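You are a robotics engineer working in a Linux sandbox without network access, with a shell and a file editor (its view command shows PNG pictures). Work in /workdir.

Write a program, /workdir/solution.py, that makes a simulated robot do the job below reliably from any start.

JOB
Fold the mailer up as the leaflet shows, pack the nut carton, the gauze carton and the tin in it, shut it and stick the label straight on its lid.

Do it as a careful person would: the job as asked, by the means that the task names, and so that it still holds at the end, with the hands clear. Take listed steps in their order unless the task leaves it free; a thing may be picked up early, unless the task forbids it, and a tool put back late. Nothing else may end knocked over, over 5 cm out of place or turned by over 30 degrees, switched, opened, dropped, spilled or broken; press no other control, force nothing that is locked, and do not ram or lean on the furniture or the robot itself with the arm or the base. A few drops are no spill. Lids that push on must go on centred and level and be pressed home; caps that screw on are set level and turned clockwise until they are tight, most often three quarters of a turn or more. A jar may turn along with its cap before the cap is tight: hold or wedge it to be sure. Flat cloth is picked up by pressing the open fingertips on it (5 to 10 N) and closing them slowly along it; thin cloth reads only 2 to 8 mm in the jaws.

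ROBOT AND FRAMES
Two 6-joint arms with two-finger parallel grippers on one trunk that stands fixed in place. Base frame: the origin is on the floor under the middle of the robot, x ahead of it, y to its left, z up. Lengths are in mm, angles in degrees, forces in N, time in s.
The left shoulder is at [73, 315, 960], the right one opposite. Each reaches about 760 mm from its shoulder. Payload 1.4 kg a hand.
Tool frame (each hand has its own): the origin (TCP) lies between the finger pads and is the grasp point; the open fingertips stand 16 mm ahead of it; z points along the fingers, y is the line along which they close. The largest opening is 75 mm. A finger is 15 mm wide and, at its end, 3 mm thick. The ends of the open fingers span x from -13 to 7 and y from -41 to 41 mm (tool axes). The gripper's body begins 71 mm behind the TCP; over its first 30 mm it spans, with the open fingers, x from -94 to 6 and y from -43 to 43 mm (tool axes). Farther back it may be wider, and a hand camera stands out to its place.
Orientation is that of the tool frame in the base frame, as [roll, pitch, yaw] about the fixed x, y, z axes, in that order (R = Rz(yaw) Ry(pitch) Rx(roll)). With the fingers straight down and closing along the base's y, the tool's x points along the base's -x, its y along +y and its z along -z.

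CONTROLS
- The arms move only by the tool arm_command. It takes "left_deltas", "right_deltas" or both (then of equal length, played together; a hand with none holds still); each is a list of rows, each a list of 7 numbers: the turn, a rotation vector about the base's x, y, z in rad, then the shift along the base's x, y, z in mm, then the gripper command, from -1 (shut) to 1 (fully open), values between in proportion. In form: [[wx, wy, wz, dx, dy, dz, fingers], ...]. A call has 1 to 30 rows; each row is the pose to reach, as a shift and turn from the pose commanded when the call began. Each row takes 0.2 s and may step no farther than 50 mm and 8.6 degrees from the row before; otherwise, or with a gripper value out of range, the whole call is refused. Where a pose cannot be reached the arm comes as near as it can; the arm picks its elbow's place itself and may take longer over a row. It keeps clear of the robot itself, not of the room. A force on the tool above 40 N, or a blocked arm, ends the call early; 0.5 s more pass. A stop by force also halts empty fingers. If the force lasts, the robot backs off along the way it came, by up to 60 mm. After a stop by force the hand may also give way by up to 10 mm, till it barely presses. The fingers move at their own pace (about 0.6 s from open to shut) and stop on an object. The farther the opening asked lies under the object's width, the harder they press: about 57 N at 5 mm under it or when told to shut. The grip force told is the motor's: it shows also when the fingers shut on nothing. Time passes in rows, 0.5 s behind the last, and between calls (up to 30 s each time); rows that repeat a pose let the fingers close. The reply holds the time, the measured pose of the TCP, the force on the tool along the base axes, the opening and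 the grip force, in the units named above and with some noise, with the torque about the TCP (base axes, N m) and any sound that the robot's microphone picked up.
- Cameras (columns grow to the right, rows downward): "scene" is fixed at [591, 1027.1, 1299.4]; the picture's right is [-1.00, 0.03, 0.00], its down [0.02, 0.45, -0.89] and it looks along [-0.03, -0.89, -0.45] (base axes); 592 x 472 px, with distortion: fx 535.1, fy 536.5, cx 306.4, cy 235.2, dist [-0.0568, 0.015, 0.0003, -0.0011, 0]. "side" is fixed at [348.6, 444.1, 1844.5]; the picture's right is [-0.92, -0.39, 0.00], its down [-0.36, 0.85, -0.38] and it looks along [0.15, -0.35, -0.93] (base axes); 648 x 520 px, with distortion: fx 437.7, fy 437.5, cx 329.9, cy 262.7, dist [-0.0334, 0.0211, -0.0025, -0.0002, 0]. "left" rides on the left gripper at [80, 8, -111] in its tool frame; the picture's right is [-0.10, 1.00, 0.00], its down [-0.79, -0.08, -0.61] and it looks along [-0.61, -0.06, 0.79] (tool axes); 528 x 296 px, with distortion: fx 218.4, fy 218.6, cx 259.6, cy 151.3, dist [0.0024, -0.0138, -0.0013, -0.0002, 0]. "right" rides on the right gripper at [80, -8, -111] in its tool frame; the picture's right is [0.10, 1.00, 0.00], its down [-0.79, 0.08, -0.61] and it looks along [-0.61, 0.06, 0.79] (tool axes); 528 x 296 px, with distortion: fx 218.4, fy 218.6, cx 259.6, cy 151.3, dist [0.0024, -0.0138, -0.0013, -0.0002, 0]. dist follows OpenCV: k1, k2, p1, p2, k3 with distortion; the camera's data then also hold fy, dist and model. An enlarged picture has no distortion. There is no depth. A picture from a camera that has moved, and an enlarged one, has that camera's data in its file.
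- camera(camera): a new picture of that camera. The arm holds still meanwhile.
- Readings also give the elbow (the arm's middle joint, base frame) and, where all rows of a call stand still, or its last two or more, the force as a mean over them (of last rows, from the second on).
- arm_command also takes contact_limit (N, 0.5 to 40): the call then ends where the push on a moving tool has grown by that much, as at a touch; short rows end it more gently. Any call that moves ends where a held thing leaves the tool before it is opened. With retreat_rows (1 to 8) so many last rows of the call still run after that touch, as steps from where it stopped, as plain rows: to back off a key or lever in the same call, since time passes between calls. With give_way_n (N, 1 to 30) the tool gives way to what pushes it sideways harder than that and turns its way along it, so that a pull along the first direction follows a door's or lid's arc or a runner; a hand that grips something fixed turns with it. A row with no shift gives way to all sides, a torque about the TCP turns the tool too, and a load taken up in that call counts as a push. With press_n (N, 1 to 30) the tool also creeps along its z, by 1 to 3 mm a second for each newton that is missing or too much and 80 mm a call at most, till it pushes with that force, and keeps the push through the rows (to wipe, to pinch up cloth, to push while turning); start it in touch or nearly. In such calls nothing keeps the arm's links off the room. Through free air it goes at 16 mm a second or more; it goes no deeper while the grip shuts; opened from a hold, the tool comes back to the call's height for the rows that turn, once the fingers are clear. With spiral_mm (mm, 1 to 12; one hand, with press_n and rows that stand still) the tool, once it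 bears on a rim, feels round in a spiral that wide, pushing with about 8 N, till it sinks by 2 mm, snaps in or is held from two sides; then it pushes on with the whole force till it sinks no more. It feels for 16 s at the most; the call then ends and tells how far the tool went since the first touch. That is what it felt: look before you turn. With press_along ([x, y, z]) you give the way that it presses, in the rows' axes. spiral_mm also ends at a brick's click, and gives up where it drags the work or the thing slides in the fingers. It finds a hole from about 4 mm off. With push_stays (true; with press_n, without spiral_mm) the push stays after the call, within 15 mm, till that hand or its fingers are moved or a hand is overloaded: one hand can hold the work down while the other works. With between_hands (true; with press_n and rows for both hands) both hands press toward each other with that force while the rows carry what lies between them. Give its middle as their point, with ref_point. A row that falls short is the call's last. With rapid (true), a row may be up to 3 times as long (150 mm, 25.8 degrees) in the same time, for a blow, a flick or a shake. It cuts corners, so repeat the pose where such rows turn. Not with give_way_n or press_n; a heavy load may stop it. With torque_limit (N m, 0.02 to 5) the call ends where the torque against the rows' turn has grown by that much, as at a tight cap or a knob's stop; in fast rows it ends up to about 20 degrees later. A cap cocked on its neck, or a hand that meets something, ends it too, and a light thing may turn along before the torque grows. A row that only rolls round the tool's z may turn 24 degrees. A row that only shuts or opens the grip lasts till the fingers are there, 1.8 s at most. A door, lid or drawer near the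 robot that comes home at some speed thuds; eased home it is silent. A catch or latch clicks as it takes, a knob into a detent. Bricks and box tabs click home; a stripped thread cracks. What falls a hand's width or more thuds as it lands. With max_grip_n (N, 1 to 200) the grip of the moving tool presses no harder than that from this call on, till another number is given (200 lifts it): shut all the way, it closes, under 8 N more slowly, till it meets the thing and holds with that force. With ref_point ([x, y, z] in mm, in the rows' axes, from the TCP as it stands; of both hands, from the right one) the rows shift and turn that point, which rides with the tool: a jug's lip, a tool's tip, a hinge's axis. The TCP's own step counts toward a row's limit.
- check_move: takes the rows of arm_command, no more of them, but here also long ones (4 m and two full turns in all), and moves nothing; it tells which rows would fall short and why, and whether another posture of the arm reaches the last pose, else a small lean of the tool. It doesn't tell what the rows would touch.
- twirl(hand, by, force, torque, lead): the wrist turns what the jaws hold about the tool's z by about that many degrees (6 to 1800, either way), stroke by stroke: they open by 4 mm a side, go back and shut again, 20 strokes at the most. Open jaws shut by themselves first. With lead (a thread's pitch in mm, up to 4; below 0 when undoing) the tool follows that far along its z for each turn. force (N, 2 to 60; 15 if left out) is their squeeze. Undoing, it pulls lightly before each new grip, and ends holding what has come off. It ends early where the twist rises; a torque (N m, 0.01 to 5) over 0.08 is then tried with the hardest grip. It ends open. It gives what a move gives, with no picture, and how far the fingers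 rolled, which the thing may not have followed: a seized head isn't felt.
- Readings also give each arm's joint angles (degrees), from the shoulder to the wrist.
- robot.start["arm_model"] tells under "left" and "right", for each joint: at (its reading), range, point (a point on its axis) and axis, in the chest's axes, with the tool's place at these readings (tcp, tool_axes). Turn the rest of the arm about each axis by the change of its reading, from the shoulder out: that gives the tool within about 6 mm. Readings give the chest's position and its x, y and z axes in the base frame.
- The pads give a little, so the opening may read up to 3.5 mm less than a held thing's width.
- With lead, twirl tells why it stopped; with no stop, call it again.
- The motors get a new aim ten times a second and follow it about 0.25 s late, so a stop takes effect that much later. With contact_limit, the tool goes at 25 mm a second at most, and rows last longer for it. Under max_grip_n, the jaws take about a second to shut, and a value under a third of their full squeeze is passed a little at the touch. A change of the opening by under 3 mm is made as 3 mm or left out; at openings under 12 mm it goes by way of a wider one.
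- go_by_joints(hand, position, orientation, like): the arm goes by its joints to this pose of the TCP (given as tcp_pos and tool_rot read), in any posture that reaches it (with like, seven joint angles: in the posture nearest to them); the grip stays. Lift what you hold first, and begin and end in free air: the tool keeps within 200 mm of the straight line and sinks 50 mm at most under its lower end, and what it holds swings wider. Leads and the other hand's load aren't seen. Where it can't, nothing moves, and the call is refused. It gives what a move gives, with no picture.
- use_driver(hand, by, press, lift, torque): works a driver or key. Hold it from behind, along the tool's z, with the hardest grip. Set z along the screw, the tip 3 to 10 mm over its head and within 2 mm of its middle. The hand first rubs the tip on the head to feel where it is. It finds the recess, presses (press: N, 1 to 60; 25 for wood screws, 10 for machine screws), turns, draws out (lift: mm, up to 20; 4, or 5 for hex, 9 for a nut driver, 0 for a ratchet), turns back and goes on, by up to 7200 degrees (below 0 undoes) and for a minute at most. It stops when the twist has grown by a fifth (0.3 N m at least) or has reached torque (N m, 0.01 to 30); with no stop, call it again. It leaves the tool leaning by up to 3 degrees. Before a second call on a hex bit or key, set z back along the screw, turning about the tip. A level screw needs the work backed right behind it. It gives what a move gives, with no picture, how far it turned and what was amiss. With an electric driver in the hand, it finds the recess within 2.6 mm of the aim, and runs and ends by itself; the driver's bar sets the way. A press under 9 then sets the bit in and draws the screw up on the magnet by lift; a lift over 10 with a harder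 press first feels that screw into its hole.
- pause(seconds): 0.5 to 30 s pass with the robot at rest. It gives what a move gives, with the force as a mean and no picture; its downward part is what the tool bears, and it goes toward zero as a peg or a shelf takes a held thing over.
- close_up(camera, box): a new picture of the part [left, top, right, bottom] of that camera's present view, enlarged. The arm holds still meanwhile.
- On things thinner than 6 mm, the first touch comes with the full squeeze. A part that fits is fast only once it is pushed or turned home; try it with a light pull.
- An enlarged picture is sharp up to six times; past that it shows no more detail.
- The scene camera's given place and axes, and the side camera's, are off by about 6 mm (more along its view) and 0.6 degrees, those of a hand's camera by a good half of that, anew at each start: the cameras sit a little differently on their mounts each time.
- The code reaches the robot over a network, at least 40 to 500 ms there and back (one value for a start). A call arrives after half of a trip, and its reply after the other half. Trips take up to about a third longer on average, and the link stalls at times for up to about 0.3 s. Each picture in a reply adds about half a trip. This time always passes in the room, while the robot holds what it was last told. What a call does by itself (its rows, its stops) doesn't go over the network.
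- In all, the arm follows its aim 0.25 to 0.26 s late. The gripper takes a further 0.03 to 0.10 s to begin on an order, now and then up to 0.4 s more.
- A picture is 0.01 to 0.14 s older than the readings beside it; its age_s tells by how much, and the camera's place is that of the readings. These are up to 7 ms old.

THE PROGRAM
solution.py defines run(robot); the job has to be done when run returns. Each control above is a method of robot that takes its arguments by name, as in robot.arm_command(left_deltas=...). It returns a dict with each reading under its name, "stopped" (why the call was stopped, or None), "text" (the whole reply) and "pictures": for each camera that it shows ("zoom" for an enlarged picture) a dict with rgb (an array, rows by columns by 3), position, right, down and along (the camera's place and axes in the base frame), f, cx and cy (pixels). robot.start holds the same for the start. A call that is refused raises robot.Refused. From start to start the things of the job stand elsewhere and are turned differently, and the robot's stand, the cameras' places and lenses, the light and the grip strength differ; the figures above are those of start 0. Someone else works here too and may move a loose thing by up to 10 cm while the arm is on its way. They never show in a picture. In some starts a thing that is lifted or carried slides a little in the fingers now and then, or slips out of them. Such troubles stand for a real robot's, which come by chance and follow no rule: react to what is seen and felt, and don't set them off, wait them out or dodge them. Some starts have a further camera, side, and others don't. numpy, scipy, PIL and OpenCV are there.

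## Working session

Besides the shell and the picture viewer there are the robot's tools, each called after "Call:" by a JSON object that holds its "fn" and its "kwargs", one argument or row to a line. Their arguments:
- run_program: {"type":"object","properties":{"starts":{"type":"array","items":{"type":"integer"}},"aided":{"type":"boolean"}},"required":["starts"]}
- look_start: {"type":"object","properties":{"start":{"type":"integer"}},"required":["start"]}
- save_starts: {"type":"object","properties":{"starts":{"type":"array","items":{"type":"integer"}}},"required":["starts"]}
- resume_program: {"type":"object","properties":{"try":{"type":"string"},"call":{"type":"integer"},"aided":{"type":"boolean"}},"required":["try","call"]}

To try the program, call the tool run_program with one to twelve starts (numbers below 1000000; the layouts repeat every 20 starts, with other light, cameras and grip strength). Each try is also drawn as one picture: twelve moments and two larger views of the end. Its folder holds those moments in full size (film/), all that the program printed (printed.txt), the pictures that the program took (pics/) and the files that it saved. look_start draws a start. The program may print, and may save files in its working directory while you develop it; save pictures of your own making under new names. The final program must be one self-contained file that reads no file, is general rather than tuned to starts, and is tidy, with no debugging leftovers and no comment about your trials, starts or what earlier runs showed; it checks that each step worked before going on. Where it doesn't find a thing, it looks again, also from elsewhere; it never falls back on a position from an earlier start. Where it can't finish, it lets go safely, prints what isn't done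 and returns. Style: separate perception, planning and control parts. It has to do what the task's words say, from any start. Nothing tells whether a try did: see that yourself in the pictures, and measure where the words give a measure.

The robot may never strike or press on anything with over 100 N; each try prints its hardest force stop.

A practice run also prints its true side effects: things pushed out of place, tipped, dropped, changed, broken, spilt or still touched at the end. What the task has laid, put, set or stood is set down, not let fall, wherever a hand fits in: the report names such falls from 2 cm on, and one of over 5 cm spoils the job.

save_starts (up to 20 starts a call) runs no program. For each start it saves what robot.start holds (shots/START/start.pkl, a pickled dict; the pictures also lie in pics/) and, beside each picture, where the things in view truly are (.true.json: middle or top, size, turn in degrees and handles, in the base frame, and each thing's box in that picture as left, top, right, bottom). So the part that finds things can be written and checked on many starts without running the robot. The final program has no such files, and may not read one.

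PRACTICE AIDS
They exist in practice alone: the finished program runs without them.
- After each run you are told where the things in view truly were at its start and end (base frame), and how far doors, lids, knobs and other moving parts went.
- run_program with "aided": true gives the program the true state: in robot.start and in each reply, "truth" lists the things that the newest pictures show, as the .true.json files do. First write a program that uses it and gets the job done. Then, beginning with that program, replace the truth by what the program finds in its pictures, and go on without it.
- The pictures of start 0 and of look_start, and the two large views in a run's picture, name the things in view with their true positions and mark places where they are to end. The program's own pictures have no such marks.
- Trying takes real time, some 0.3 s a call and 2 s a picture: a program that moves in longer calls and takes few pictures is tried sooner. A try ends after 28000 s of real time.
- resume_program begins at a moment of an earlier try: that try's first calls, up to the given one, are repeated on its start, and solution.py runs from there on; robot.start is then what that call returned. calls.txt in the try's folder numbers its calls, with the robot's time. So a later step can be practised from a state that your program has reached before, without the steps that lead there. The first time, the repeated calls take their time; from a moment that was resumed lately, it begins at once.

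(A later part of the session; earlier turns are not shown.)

```bash
cd /workdir && sed -i 's/\b_block\b/block/g' src/*.py /tmp/s.py /tmp/e.py && ./mk.sh </dev/null && cat > /tmp/lab.py <<'E'
exec(open('/tmp/o.py').read())
T=pickle.load(open('truths.pkl','rb'))
w,J=offline('072','shut');P=J.planner
def pinch(L,psi,phi,flip):
    R=rot((1,0,0),-phi)@rot(UP,psi)@facing((0,1,0),flip*UP)
    return L@placed(R,vec(0,-31,0))
def test(L,hand,gap):
    out=[]
    for psi in range(-60,61,20):
        best='--'
        for phi in range(0,61,5):
            ok=[f for f in (1,-1) if P.rate(hand,[Goal(pinch(L,psi,phi,f)@frame(p=-b*UP),gap,touch=('lid','tuck','front')) for b in (0,25)],np.zeros((0,3)),{})<2.5]
            if ok: best=f'{phi:2d}';break
        out.append(best)
    return ' '.join(out)
for pl in ((391,17,-88),(430,17,-88),(460,40,-80),(430,40,-60)):
    w.x[[0,1,5]]=pl;print('lid',pl,[test(w.ground@frame(p=(15,2,77)),h,10) for h in HANDS[::-1]])
for s in range(20):
    t=T[s]['label'];L=flat_frame(*t['centre'][:2],t['yaw'],815)
    P.things['feeder']=apply(L,filled(block(-60,60,-20,100,-75,0),8))
    print(s,np.round(t['centre'][:2]),round(t['yaw']),[test(L,h,16) for h in HANDS[::-1]])
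E
python3 - < /tmp/lab.py
```

```text
lid (391, 17, -88) ['-- -- 30 35 25 30 35', '40 30 35 35 30 -- --']
lid (430, 17, -88) ['-- -- 15 25 25 25 30', '35 25 25 25  5 -- --']
lid (460, 40, -80) ['-- -- 15 20 20 20 25', '35 25 20 15 10 -- --']
lid (430, 40, -60) ['-- -- 20 20 20 20 25', '35 25 20 10 -- -- --']
0 [ 517. -347.] -104 ['--  5 15 20 20 15 15', ' 0  5  0 -- -- -- --']
1 [ 484. -322.] -72 ['30 25 25 15 10 10 --', '10  0 -- -- -- -- --']
2 [ 459. -263.] -83 ['-- 15 20 25 20 10 --', ' 0  0 -- -- -- -- --']
3 [ 356. -349.] -82 ['-- 45 55 35 40 30 --', '45 -- -- -- -- -- --']
4 [ 474. -348.] -73 ['30 30 25 20  5 10 --', '-- 10 -- -- -- -- --']
5 [ 441. -374.] -102 ['-- 10 20 30 25 20 --', ' 0  0  5 -- -- -- --']
6 [ 483. -370.] -104 ['--  5 15 25 20 15 --', ' 0  0  5 -- -- -- --']
7 [ 470. -345.] -87 ['-- 15 25 25 15  5 --', ' 0  0 10 -- -- -- --']
8 [ 523. -256.] -121 ['-- -- 20  5 15 25 35', '20 15  5  0  0  0 --']
9 [ 480. -454.] -62 ['40 25 20  5 15 -- --', '-- -- -- -- -- -- --']
10 [ 483. -355.] -129 ['-- 25  5 10 20 30 35', '20  0  0  0  0 -- --']
11 [ 358. -480.] -117 ['-- 20 25 40 40 55 --', '-- -- -- -- -- -- --']
12 [ 538. -447.] -94 ['15 15 20 15 10  0 --', '-- -- -- -- -- -- --']
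13 [ 426. -348.] -91 ['-- 20 25 35 20 10 --', '10  0 -- -- -- -- --']
14 [ 443. -372.] -105 ['-- 10 20 25 25 25 --', ' 0  0  0 -- -- -- --']
15 [ 460. -288.] -68 ['30 25 30 20 10 10 --', '25 -- -- -- -- -- --']
16 [ 506. -354.] -57 ['40 30 15  5 10 -- --', '-- -- -- -- -- -- --']
17 [ 451. -392.] -128 ['-- 10  5 15 25 30 35', '--  0  0  0 -- -- --']
18 [ 432. -306.] -127 ['-- 45 20 15 25 45 50', '20  0  0  0 20 -- --']
19 [ 437. -221.] -116 ['-- -- 45 15 25 40 45', '-- 20 25 20 30 -- --']
```

```bash
cd /workdir && cat /tmp/s.py - > /tmp/e.py <<'E'
def pinch(L,psi,phi,flip,y=-31,z=0):
    R=rot((1,0,0),-phi)@rot(UP,psi)@facing((0,1,0),flip*UP)
    return L@placed(R,vec(0,y,z))
@guarded
def run(robot):
    w,r,j=setup(robot);W=r.wait;ck,look=tools(w,r,j);r.wait=W;h,o='right','left';r.shots.clear()
    L=flat_frame(488,-322,-72,815)
    j.planner.things['feeder']=apply(L,filled(block(-60,60,-20,100,-75,0),8))
    f=min((1,-1),key=lambda f:abs(joints_for(h,pinch(L,20,30,f))[5]));print(f,joints_for(h,pinch(L,20,30,f)))
    def S(t):
        c=r.tip(h);v=r.picture('scene',c+block(-50,110,-20,20,-60,50));r.keep(v,tag=t);l=r.truth['label'];print(t,r.opening(h),apply(inverse(r.tool(h)),l['centre']+vec(4,0,0)),l['centre'],l['yaw'],l.get('tilt'),r.force(h))
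    j.travel(h,Goal(pinch(L,20,30,f,-70),22));r.settle(h);r.snap(h)
    r.move({h:[pinch(L,20,30,f)]},speed=4);r.settle(h);S('at');r.snap(h)
    r.grip(h,0,40);S('grip')
    for y,z in ((-33,8),(-33,25),(-33,50),(-33,90)):
        r.move({h:[pinch(L,20,30,f,y,z)]},speed=4);S(f'up{z}')
    r.snap(h);ck('label')
    T=w.ground@frame(p=(15,2,72))
    j.planner.laden.add(h);j.travel(h,Goal(pinch(T,20,32,f,-31,90),0));S('over');r.snap(h)
    for y,z in ((-15,55),(-20,40),(-25,25),(-29,10),(-30,4)):
        r.move({h:[pinch(T,20,32,f,y,z)]},speed=4);S(f'dn{z}')
    ck('laid')
E
./mk.sh 072 shut < /tmp/e.py; sed -i "s/^f=Fake()/DevRig.truth['label']=dict(centre=vec(0,0,0),yaw=0)\nf=Fake()/" fake.py; ./fk.sh | tail -3
```

```text
resume 072_start1 call ['494', '1314.2'] 1314.2
dn10 0.0 [ -25.3 -876.6  155.3] [0. 0. 0.] 0 None [0. 0. 0.]
dn4 0.0 [ -31.5 -883.9  130.5] [0. 0. 0.] 0 None [0. 0. 0.]
calls 21 sim 44.300000000000004 cpu 0.602609395980835
```

Call:
{"fn": "resume_program", "kwargs": {
  "try": "072_start1",
  "call": 494,
  "aided": true
}}

```text
start 1: the program ran to its end; ended at 1364 s after 39 calls; force stops 0; side effects: pk label is still touched; picture: runs/073_start1/film.png
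truly, at the start (base frame, mm): mailer middle [404.0, -60.0, 741.0], turned -97.0 degrees; nut carton middle [609.0, 330.0, 758.0], turned 74.0 degrees; mailer inside top [408.0, -60.0, 743.0], turned -97.0 degrees; gauze carton middle [537.0, 351.0, 758.0], turned 74.0 degrees; tin middle [462.0, 372.0, 758.0], turned 74.0 degrees; label middle [484.0, -322.0, 815.0], turned -72.0 degrees; mailer right inner wall middle [379.0, -259.0, 741.0], turned to 0.0 degrees (shut 90.0, open 0.0); mailer right wall top middle [384.0, -222.0, 741.0], turned to 0.0 degrees (shut 90.0, open 0.0); label feeder middle [522.0, -309.0, 777.0], turned -72.0 degrees; mailer right outer wall middle [388.0, -183.0, 741.0], turned to -0.0 degrees (shut 90.0, open 0.0); mailer right front ear middle [303.0, -157.0, 741.0], turned to -0.0 degrees (shut 90.0, open 0.0); mailer right back ear middle [478.0, -179.0, 741.0], turned to 0.0 degrees (shut 90.0, open 0.0); order parts board middle [537.0, 351.0, 745.0], turned 74.0 degrees; mailer right lid wing middle [567.0, -184.0, 741.0], turned to 0.0 degrees (shut 90.0, open 0.0); mailer front wall middle [315.0, -49.0, 741.0], turned to 0.0 degrees (shut 90.0, open 0.0)
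truly, at the end (base frame, mm): mailer middle [386.0, 19.0, 741.0], turned -88.0 degrees; nut carton middle [383.0, 50.0, 751.0], turned 1.0 degrees; mailer inside top [390.0, 19.0, 743.0], turned -88.0 degrees; gauze carton middle [416.0, -9.0, 751.0], turned 90.0 degrees; tin middle [367.0, -12.0, 751.0], turned -12.0 degrees; label middle [394.0, 1.0, 819.0], turned -90.0 degrees; mailer lid middle [386.0, 19.0, 810.0], turned to 91.5 degrees (shut 90.0, open 0.0); mailer tuck flap middle [335.0, 18.0, 776.0], turned to 88.1 degrees (shut 90.0, open 0.0); mailer front wall middle [332.0, 18.0, 777.0], turned to 89.3 degrees (shut 90.0, open 0.0); mailer right wall top middle [389.0, -66.0, 813.0], turned to 80.4 degrees (shut 90.0, open 0.0); mailer right lid wing middle [390.0, -58.0, 784.0], turned to 89.2 degrees (shut 90.0, open 0.0); mailer right front ear middle [358.0, -67.0, 776.0], turned to 89.5 degrees (shut 90.0, open 0.0); mailer right inner wall middle [389.0, -62.0, 779.0], turned to 98.9 degrees (shut 90.0, open 0.0); mailer right outer wall middle [389.0, -69.0, 777.0], turned to 89.7 degrees (shut 90.0, open 0.0); mailer right back ear middle [418.0, -65.0, 775.0], turned to 89.5 degrees (shut 90.0, open 0.0); mailer back wall middle [439.0, 21.0, 777.0], turned to 91.0 degrees (shut 90.0, open 0.0)
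truly, parts that move: mailer right inner wall turns from 90 (shut) to 0 (open) degrees: 0 at the start, 0 to 99.1 on the way, 98.9 at the end; mailer right wall top turns from 90 (shut) to 0 (open) degrees: 0 at the start, 0 to 80.4 on the way, 80.4 at the end; mailer right outer wall turns from 90 (shut) to 0 (open) degrees: -0 at the start, -0 to 90.4 on the way, 89.7 at the end; mailer right front ear turns from 90 (shut) to 0 (open) degrees: -0 at the start, -0 to 89.5 on the way, 89.5 at the end; mailer right back ear turns from 90 (shut) to 0 (open) degrees: 0 at the start, 0 to 90.1 on the way, 89.5 at the end; mailer right lid wing turns from 90 (shut) to 0 (open) degrees: 0 at the start, 0 to 147.6 on the way, 89.2 at the end; mailer front wall turns from 90 (shut) to 0 (open) degrees: 0 at the start, 0 to 91.1 on the way, 89.3 at the end; mailer left inner wall turns from 90 (shut) to 0 (open) degrees: 99.3 at the start, 99.1 to 99.3 on the way, 99.1 at the end
1 [-29.8  36.9 125.6 -14.5  33.6  48.1]
at 22.1 [-8.7 16.9 41.3] [484.0, -322.0, 815.0] -72.0 0 [-1.1  2.   1.6]
grip 0.3 [-11.4  13.3  43.5] [486.0, -321.0, 822.0] -73.0 2 [-2.   1.6  2.8]
up8 0.3 [-11.7  14.2  42.9] [485.0, -323.0, 822.0] -73.0 0 [ 3.8 -0.8 -1.9]
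up25 0.3 [-12.1   7.1  45.4] [486.0, -325.0, 831.0] -73.0 20 [ 0.8  0.4 -2.6]
up50 0.3 [-12.9  -2.7  45.5] [481.0, -326.0, 847.0] -73.0 35 [ 0.1  1.  -2.8]
up90 0.3 [-12.7  -2.   45.2] [481.0, -326.0, 888.0] -73.0 35 [-0.4  1.  -2. ]
over 0.3 [-9.4 -4.1 45.4] [384.0, 2.0, 883.0] -89.0 38 [ 3.2  0.7 -0.7]
dn55 0.3 [-10.1  -4.8  45.8] [398.0, 3.0, 842.0] -88.0 38 [-2.4 -1.6  2.6]
dn40 0.3 [-10.5   3.6  45.2] [398.0, -1.0, 833.0] -89.0 25 [1.7 0.  2.6]
dn25 0.3 [-9.1 10.2 42.7] [394.0, -1.0, 824.0] -89.0 12 [1.2 0.4 3.3]
dn10 0.3 [-9.1 13.7 41.9] [394.0, -1.0, 819.0] -90.0 3 [ 0.3 -1.1  3.7]
dn4 0.3 [-8.7 13.6 41.5] [394.0, 1.0, 819.0] -90.0 3 [ 0.4 -2.3  4.6]
```

View /workdir/runs/073_start1/mont0.jpg

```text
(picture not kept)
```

```bash
cd /workdir
cat /tmp/s.py - > /tmp/e.py <<'E'
@guarded
def run(robot):
    w,r,j=setup(robot);W=r.wait;ck,look=tools(w,r,j);r.wait=W;h,o='right','left';r.shots.clear();j.holding.add(h)
    def S(t,h):
        v=r.picture('scene',apply(w.ground,block(-50,50,-80,70,50,110)));r.keep(v,tag=t);l=r.truth['label'];j.trace(f"{t} {l['centre']} {l['yaw']} {l.get('tilt')}",h)
    r.move({h:[frame(p=6*UP)@r.goal[h]]},speed=3)
    hold=j.plan(o,pressing(w,o,15,15,71,0,6,25));j.hold(o,hold);S('held',o)
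    r.grip(h,8);S('open',h)
    for b in (6,6,6,25): r.move({h:[r.goal[h]@frame(p=-b*UP)]},speed=2);S('back',h)
    j.holding.discard(h);j.let_go(o,hold);S('free',o)
    for y in (-22,36,8):
        hold=j.plan(o,pressing(w,o,17,y,71,36,8,0));j.hold(o,hold);S('press',o);j.let_go(o,hold);S('up',o)
    look(o);print(r.truth['label'],r.sounds)
E
./mk.sh 073 laid < /tmp/e.py; ./fk.sh | tail -3
```

```text
resume 073_start1 call ['533', '1363.5'] 1363.5
{'centre': array([0., 0., 0.]), 'yaw': 0} ['click', 'click']
calls 39 sim 72.50000000000003 cpu 0.8968462944030762
```

```bash
cd /workdir && ls && wc src/*.py && ls /tmp/*.py
```

```text
blank_rect.png
exp_back.py
exp_shut.py
exp_start.py
fake.py
film.sh
fk.sh
hd.sh
lay.py
leaflet.png
lib.py
mk.sh
pics
runs
shots
solution.py
src
start0
tools
truths.pkl
  211  1229 10825 src/ctl.py
  128   449  8729 src/dev.py
  125   548  3592 src/geo.py
  257  1126 11877 src/job.py
  152  1035  7551 src/model.py
  573  4368 30675 src/plan.py
  357  2347 17834 src/world.py
 1803 11102 91083 total
/tmp/a.py
/tmp/blank.py
/tmp/cal.py
/tmp/e.py
/tmp/e2.py
/tmp/e_start.py
/tmp/f.py
/tmp/flat.py
/tmp/g.py
/tmp/k.py
/tmp/lab.py
/tmp/leaf.py
/tmp/o.py
/tmp/plan_braced.py
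/tmp/s.py
/tmp/sub.py
/tmp/t.py
/tmp/tips.py
/tmp/top.py
```

Call:
{"fn": "resume_program", "kwargs": {
  "try": "073_start1",
  "call": 533,
  "aided": true
}}

```text
start 1: the program ran to its end; ended at 1432 s after 48 calls; force stops 0; side effects: none; picture: runs/074_start1/film.png
truly, at the start (base frame, mm): mailer middle [404.0, -60.0, 741.0], turned -97.0 degrees; nut carton middle [609.0, 330.0, 758.0], turned 74.0 degrees; mailer inside top [408.0, -60.0, 743.0], turned -97.0 degrees; gauze carton middle [537.0, 351.0, 758.0], turned 74.0 degrees; tin middle [462.0, 372.0, 758.0], turned 74.0 degrees; label middle [484.0, -322.0, 815.0], turned -72.0 degrees; mailer right inner wall middle [379.0, -259.0, 741.0], turned to 0.0 degrees (shut 90.0, open 0.0); mailer right wall top middle [384.0, -222.0, 741.0], turned to 0.0 degrees (shut 90.0, open 0.0); label feeder middle [522.0, -309.0, 777.0], turned -72.0 degrees; mailer right outer wall middle [388.0, -183.0, 741.0], turned to -0.0 degrees (shut 90.0, open 0.0); mailer right front ear middle [303.0, -157.0, 741.0], turned to -0.0 degrees (shut 90.0, open 0.0); mailer right back ear middle [478.0, -179.0, 741.0], turned to 0.0 degrees (shut 90.0, open 0.0); order parts board middle [537.0, 351.0, 745.0], turned 74.0 degrees; mailer right lid wing middle [567.0, -184.0, 741.0], turned to 0.0 degrees (shut 90.0, open 0.0); mailer front wall middle [315.0, -49.0, 741.0], turned to 0.0 degrees (shut 90.0, open 0.0)
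truly, at the end (base frame, mm): label middle [390.0, 0.0, 812.0], turned -90.0 degrees; label feeder middle [522.0, -309.0, 777.0], turned -72.0 degrees; mailer left wall top middle [381.0, 104.0, 813.0], turned to 80.3 degrees (shut 90.0, open 0.0); mailer left front ear middle [351.0, 103.0, 776.0], turned to 89.5 degrees (shut 90.0, open 0.0); mailer left lid wing middle [384.0, 96.0, 784.0], turned to 89.2 degrees (shut 90.0, open 0.0); mailer left outer wall middle [381.0, 107.0, 777.0], turned to 89.7 degrees (shut 90.0, open 0.0); mailer left inner wall middle [382.0, 100.0, 779.0], turned to 99.1 degrees (shut 90.0, open 0.0); mailer lid middle [384.0, 19.0, 810.0], turned to 91.4 degrees (shut 90.0, open 0.0); mailer right wall top middle [386.0, -66.0, 813.0], turned to 80.4 degrees (shut 90.0, open 0.0); mailer front wall middle [330.0, 17.0, 777.0], turned to 89.3 degrees (shut 90.0, open 0.0); mailer tuck flap middle [333.0, 17.0, 776.0], turned to 88.2 degrees (shut 90.0, open 0.0); mailer right outer wall middle [387.0, -69.0, 777.0], turned to 89.7 degrees (shut 90.0, open 0.0); mailer right lid wing middle [388.0, -58.0, 784.0], turned to 89.2 degrees (shut 90.0, open 0.0); mailer right inner wall middle [386.0, -62.0, 779.0], turned to 98.9 degrees (shut 90.0, open 0.0); mailer back wall middle [437.0, 21.0, 777.0], turned to 91.1 degrees (shut 90.0, open 0.0); order parts board middle [537.0, 351.0, 745.0], turned 74.0 degrees
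truly, parts that move: mailer right inner wall turns from 90 (shut) to 0 (open) degrees: 0 at the start, 0 to 98.9 on the way, 98.9 at the end; mailer right wall top turns from 90 (shut) to 0 (open) degrees: 0 at the start, 0 to 80.4 on the way, 80.4 at the end; mailer right outer wall turns from 90 (shut) to 0 (open) degrees: -0 at the start, -0 to 89.7 on the way, 89.7 at the end; mailer right front ear turns from 90 (shut) to 0 (open) degrees: -0 at the start, -0 to 89.5 on the way, 89.5 at the end; mailer right back ear turns from 90 (shut) to 0 (open) degrees: 0 at the start, 0 to 0 on the way, 0 at the end; mailer right lid wing turns from 90 (shut) to 0 (open) degrees: 0 at the start, 0 to 89.2 on the way, 89.2 at the end; mailer front wall turns from 90 (shut) to 0 (open) degrees: 0 at the start, 0 to 89.3 on the way, 89.3 at the end; mailer left wall top turns from 90 (shut) to 0 (open) degrees: 80.3 at the start, 80.3 to 80.3 on the way, 80.3 at the end
held [392.0, 1.0, 821.0] -90.0 3 l[13.8 14.9 71.8] e[1.2 0.1 -0.8] F[-1. -0. 10.]
open [392.0, 1.0, 821.0] -90.0 2 r[20.1 -26.1 80.4] e[-1.2 -3.8 -4.2] F[0. 0. -0.]
back [391.0, 1.0, 818.0] -90.0 2 r[21.9 -34.4 79.4] e[-0.9 -0.3 -0.2] F[-2. 2. -4.]
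back [390.0, 1.0, 814.0] -90.0 2 r[24.5 -38.7 81.6] e[-1.5 -0.8 0.6] F[-0. 2. -3.]
back [390.0, 1.0, 814.0] -90.0 2 r[26.1 -42.1 86.8] e[-1. -2.2 -1.6] F[-0. 3. -3.]
back [390.0, 0.0, 814.0] -90.0 2 r[34.2 -62.1 100.3] e[-0.6 -2.1 -2.6] F[0. 2. -2.]
free [390.0, 0.0, 812.0] -90.0 3 l[15.4 14.6 99.8] e[-0.4 0.4 1.2] F[0. -0. -2.]
press [390.0, 0.0, 812.0] -90.0 3 l[15.8 -22.7 70.3] e[1.2 0.7 0.7] F[-0. 2. 12.]
up [390.0, 0.0, 812.0] -90.0 3 l[16.6 -22.8 99.5] e[0.4 0.8 1.5] F[1. 0. -2.]
press [390.0, 0.0, 812.0] -90.0 3 l[16.5 35.2 72.3] e[0.5 0.8 -1.3] F[-0. 0. 12.]
up [390.0, 0.0, 812.0] -90.0 3 l[17.9 35.2 99.1] e[-0.9 0.8 1.9] F[1. -1. -2.]
press [390.0, 0.0, 812.0] -90.0 3 l[15.9 9.1 71.7] e[1.1 -1.1 -0.7] F[2. 4. 14.]
up [390.0, 0.0, 812.0] -90.0 3 l[17.9 7.2 98.9] e[-0.9 0.8 2.1] F[0. 1. -2.]
EXC KeyError('mailer') [('run', 1830), ('look', 1816), ('see', 1750)]
```

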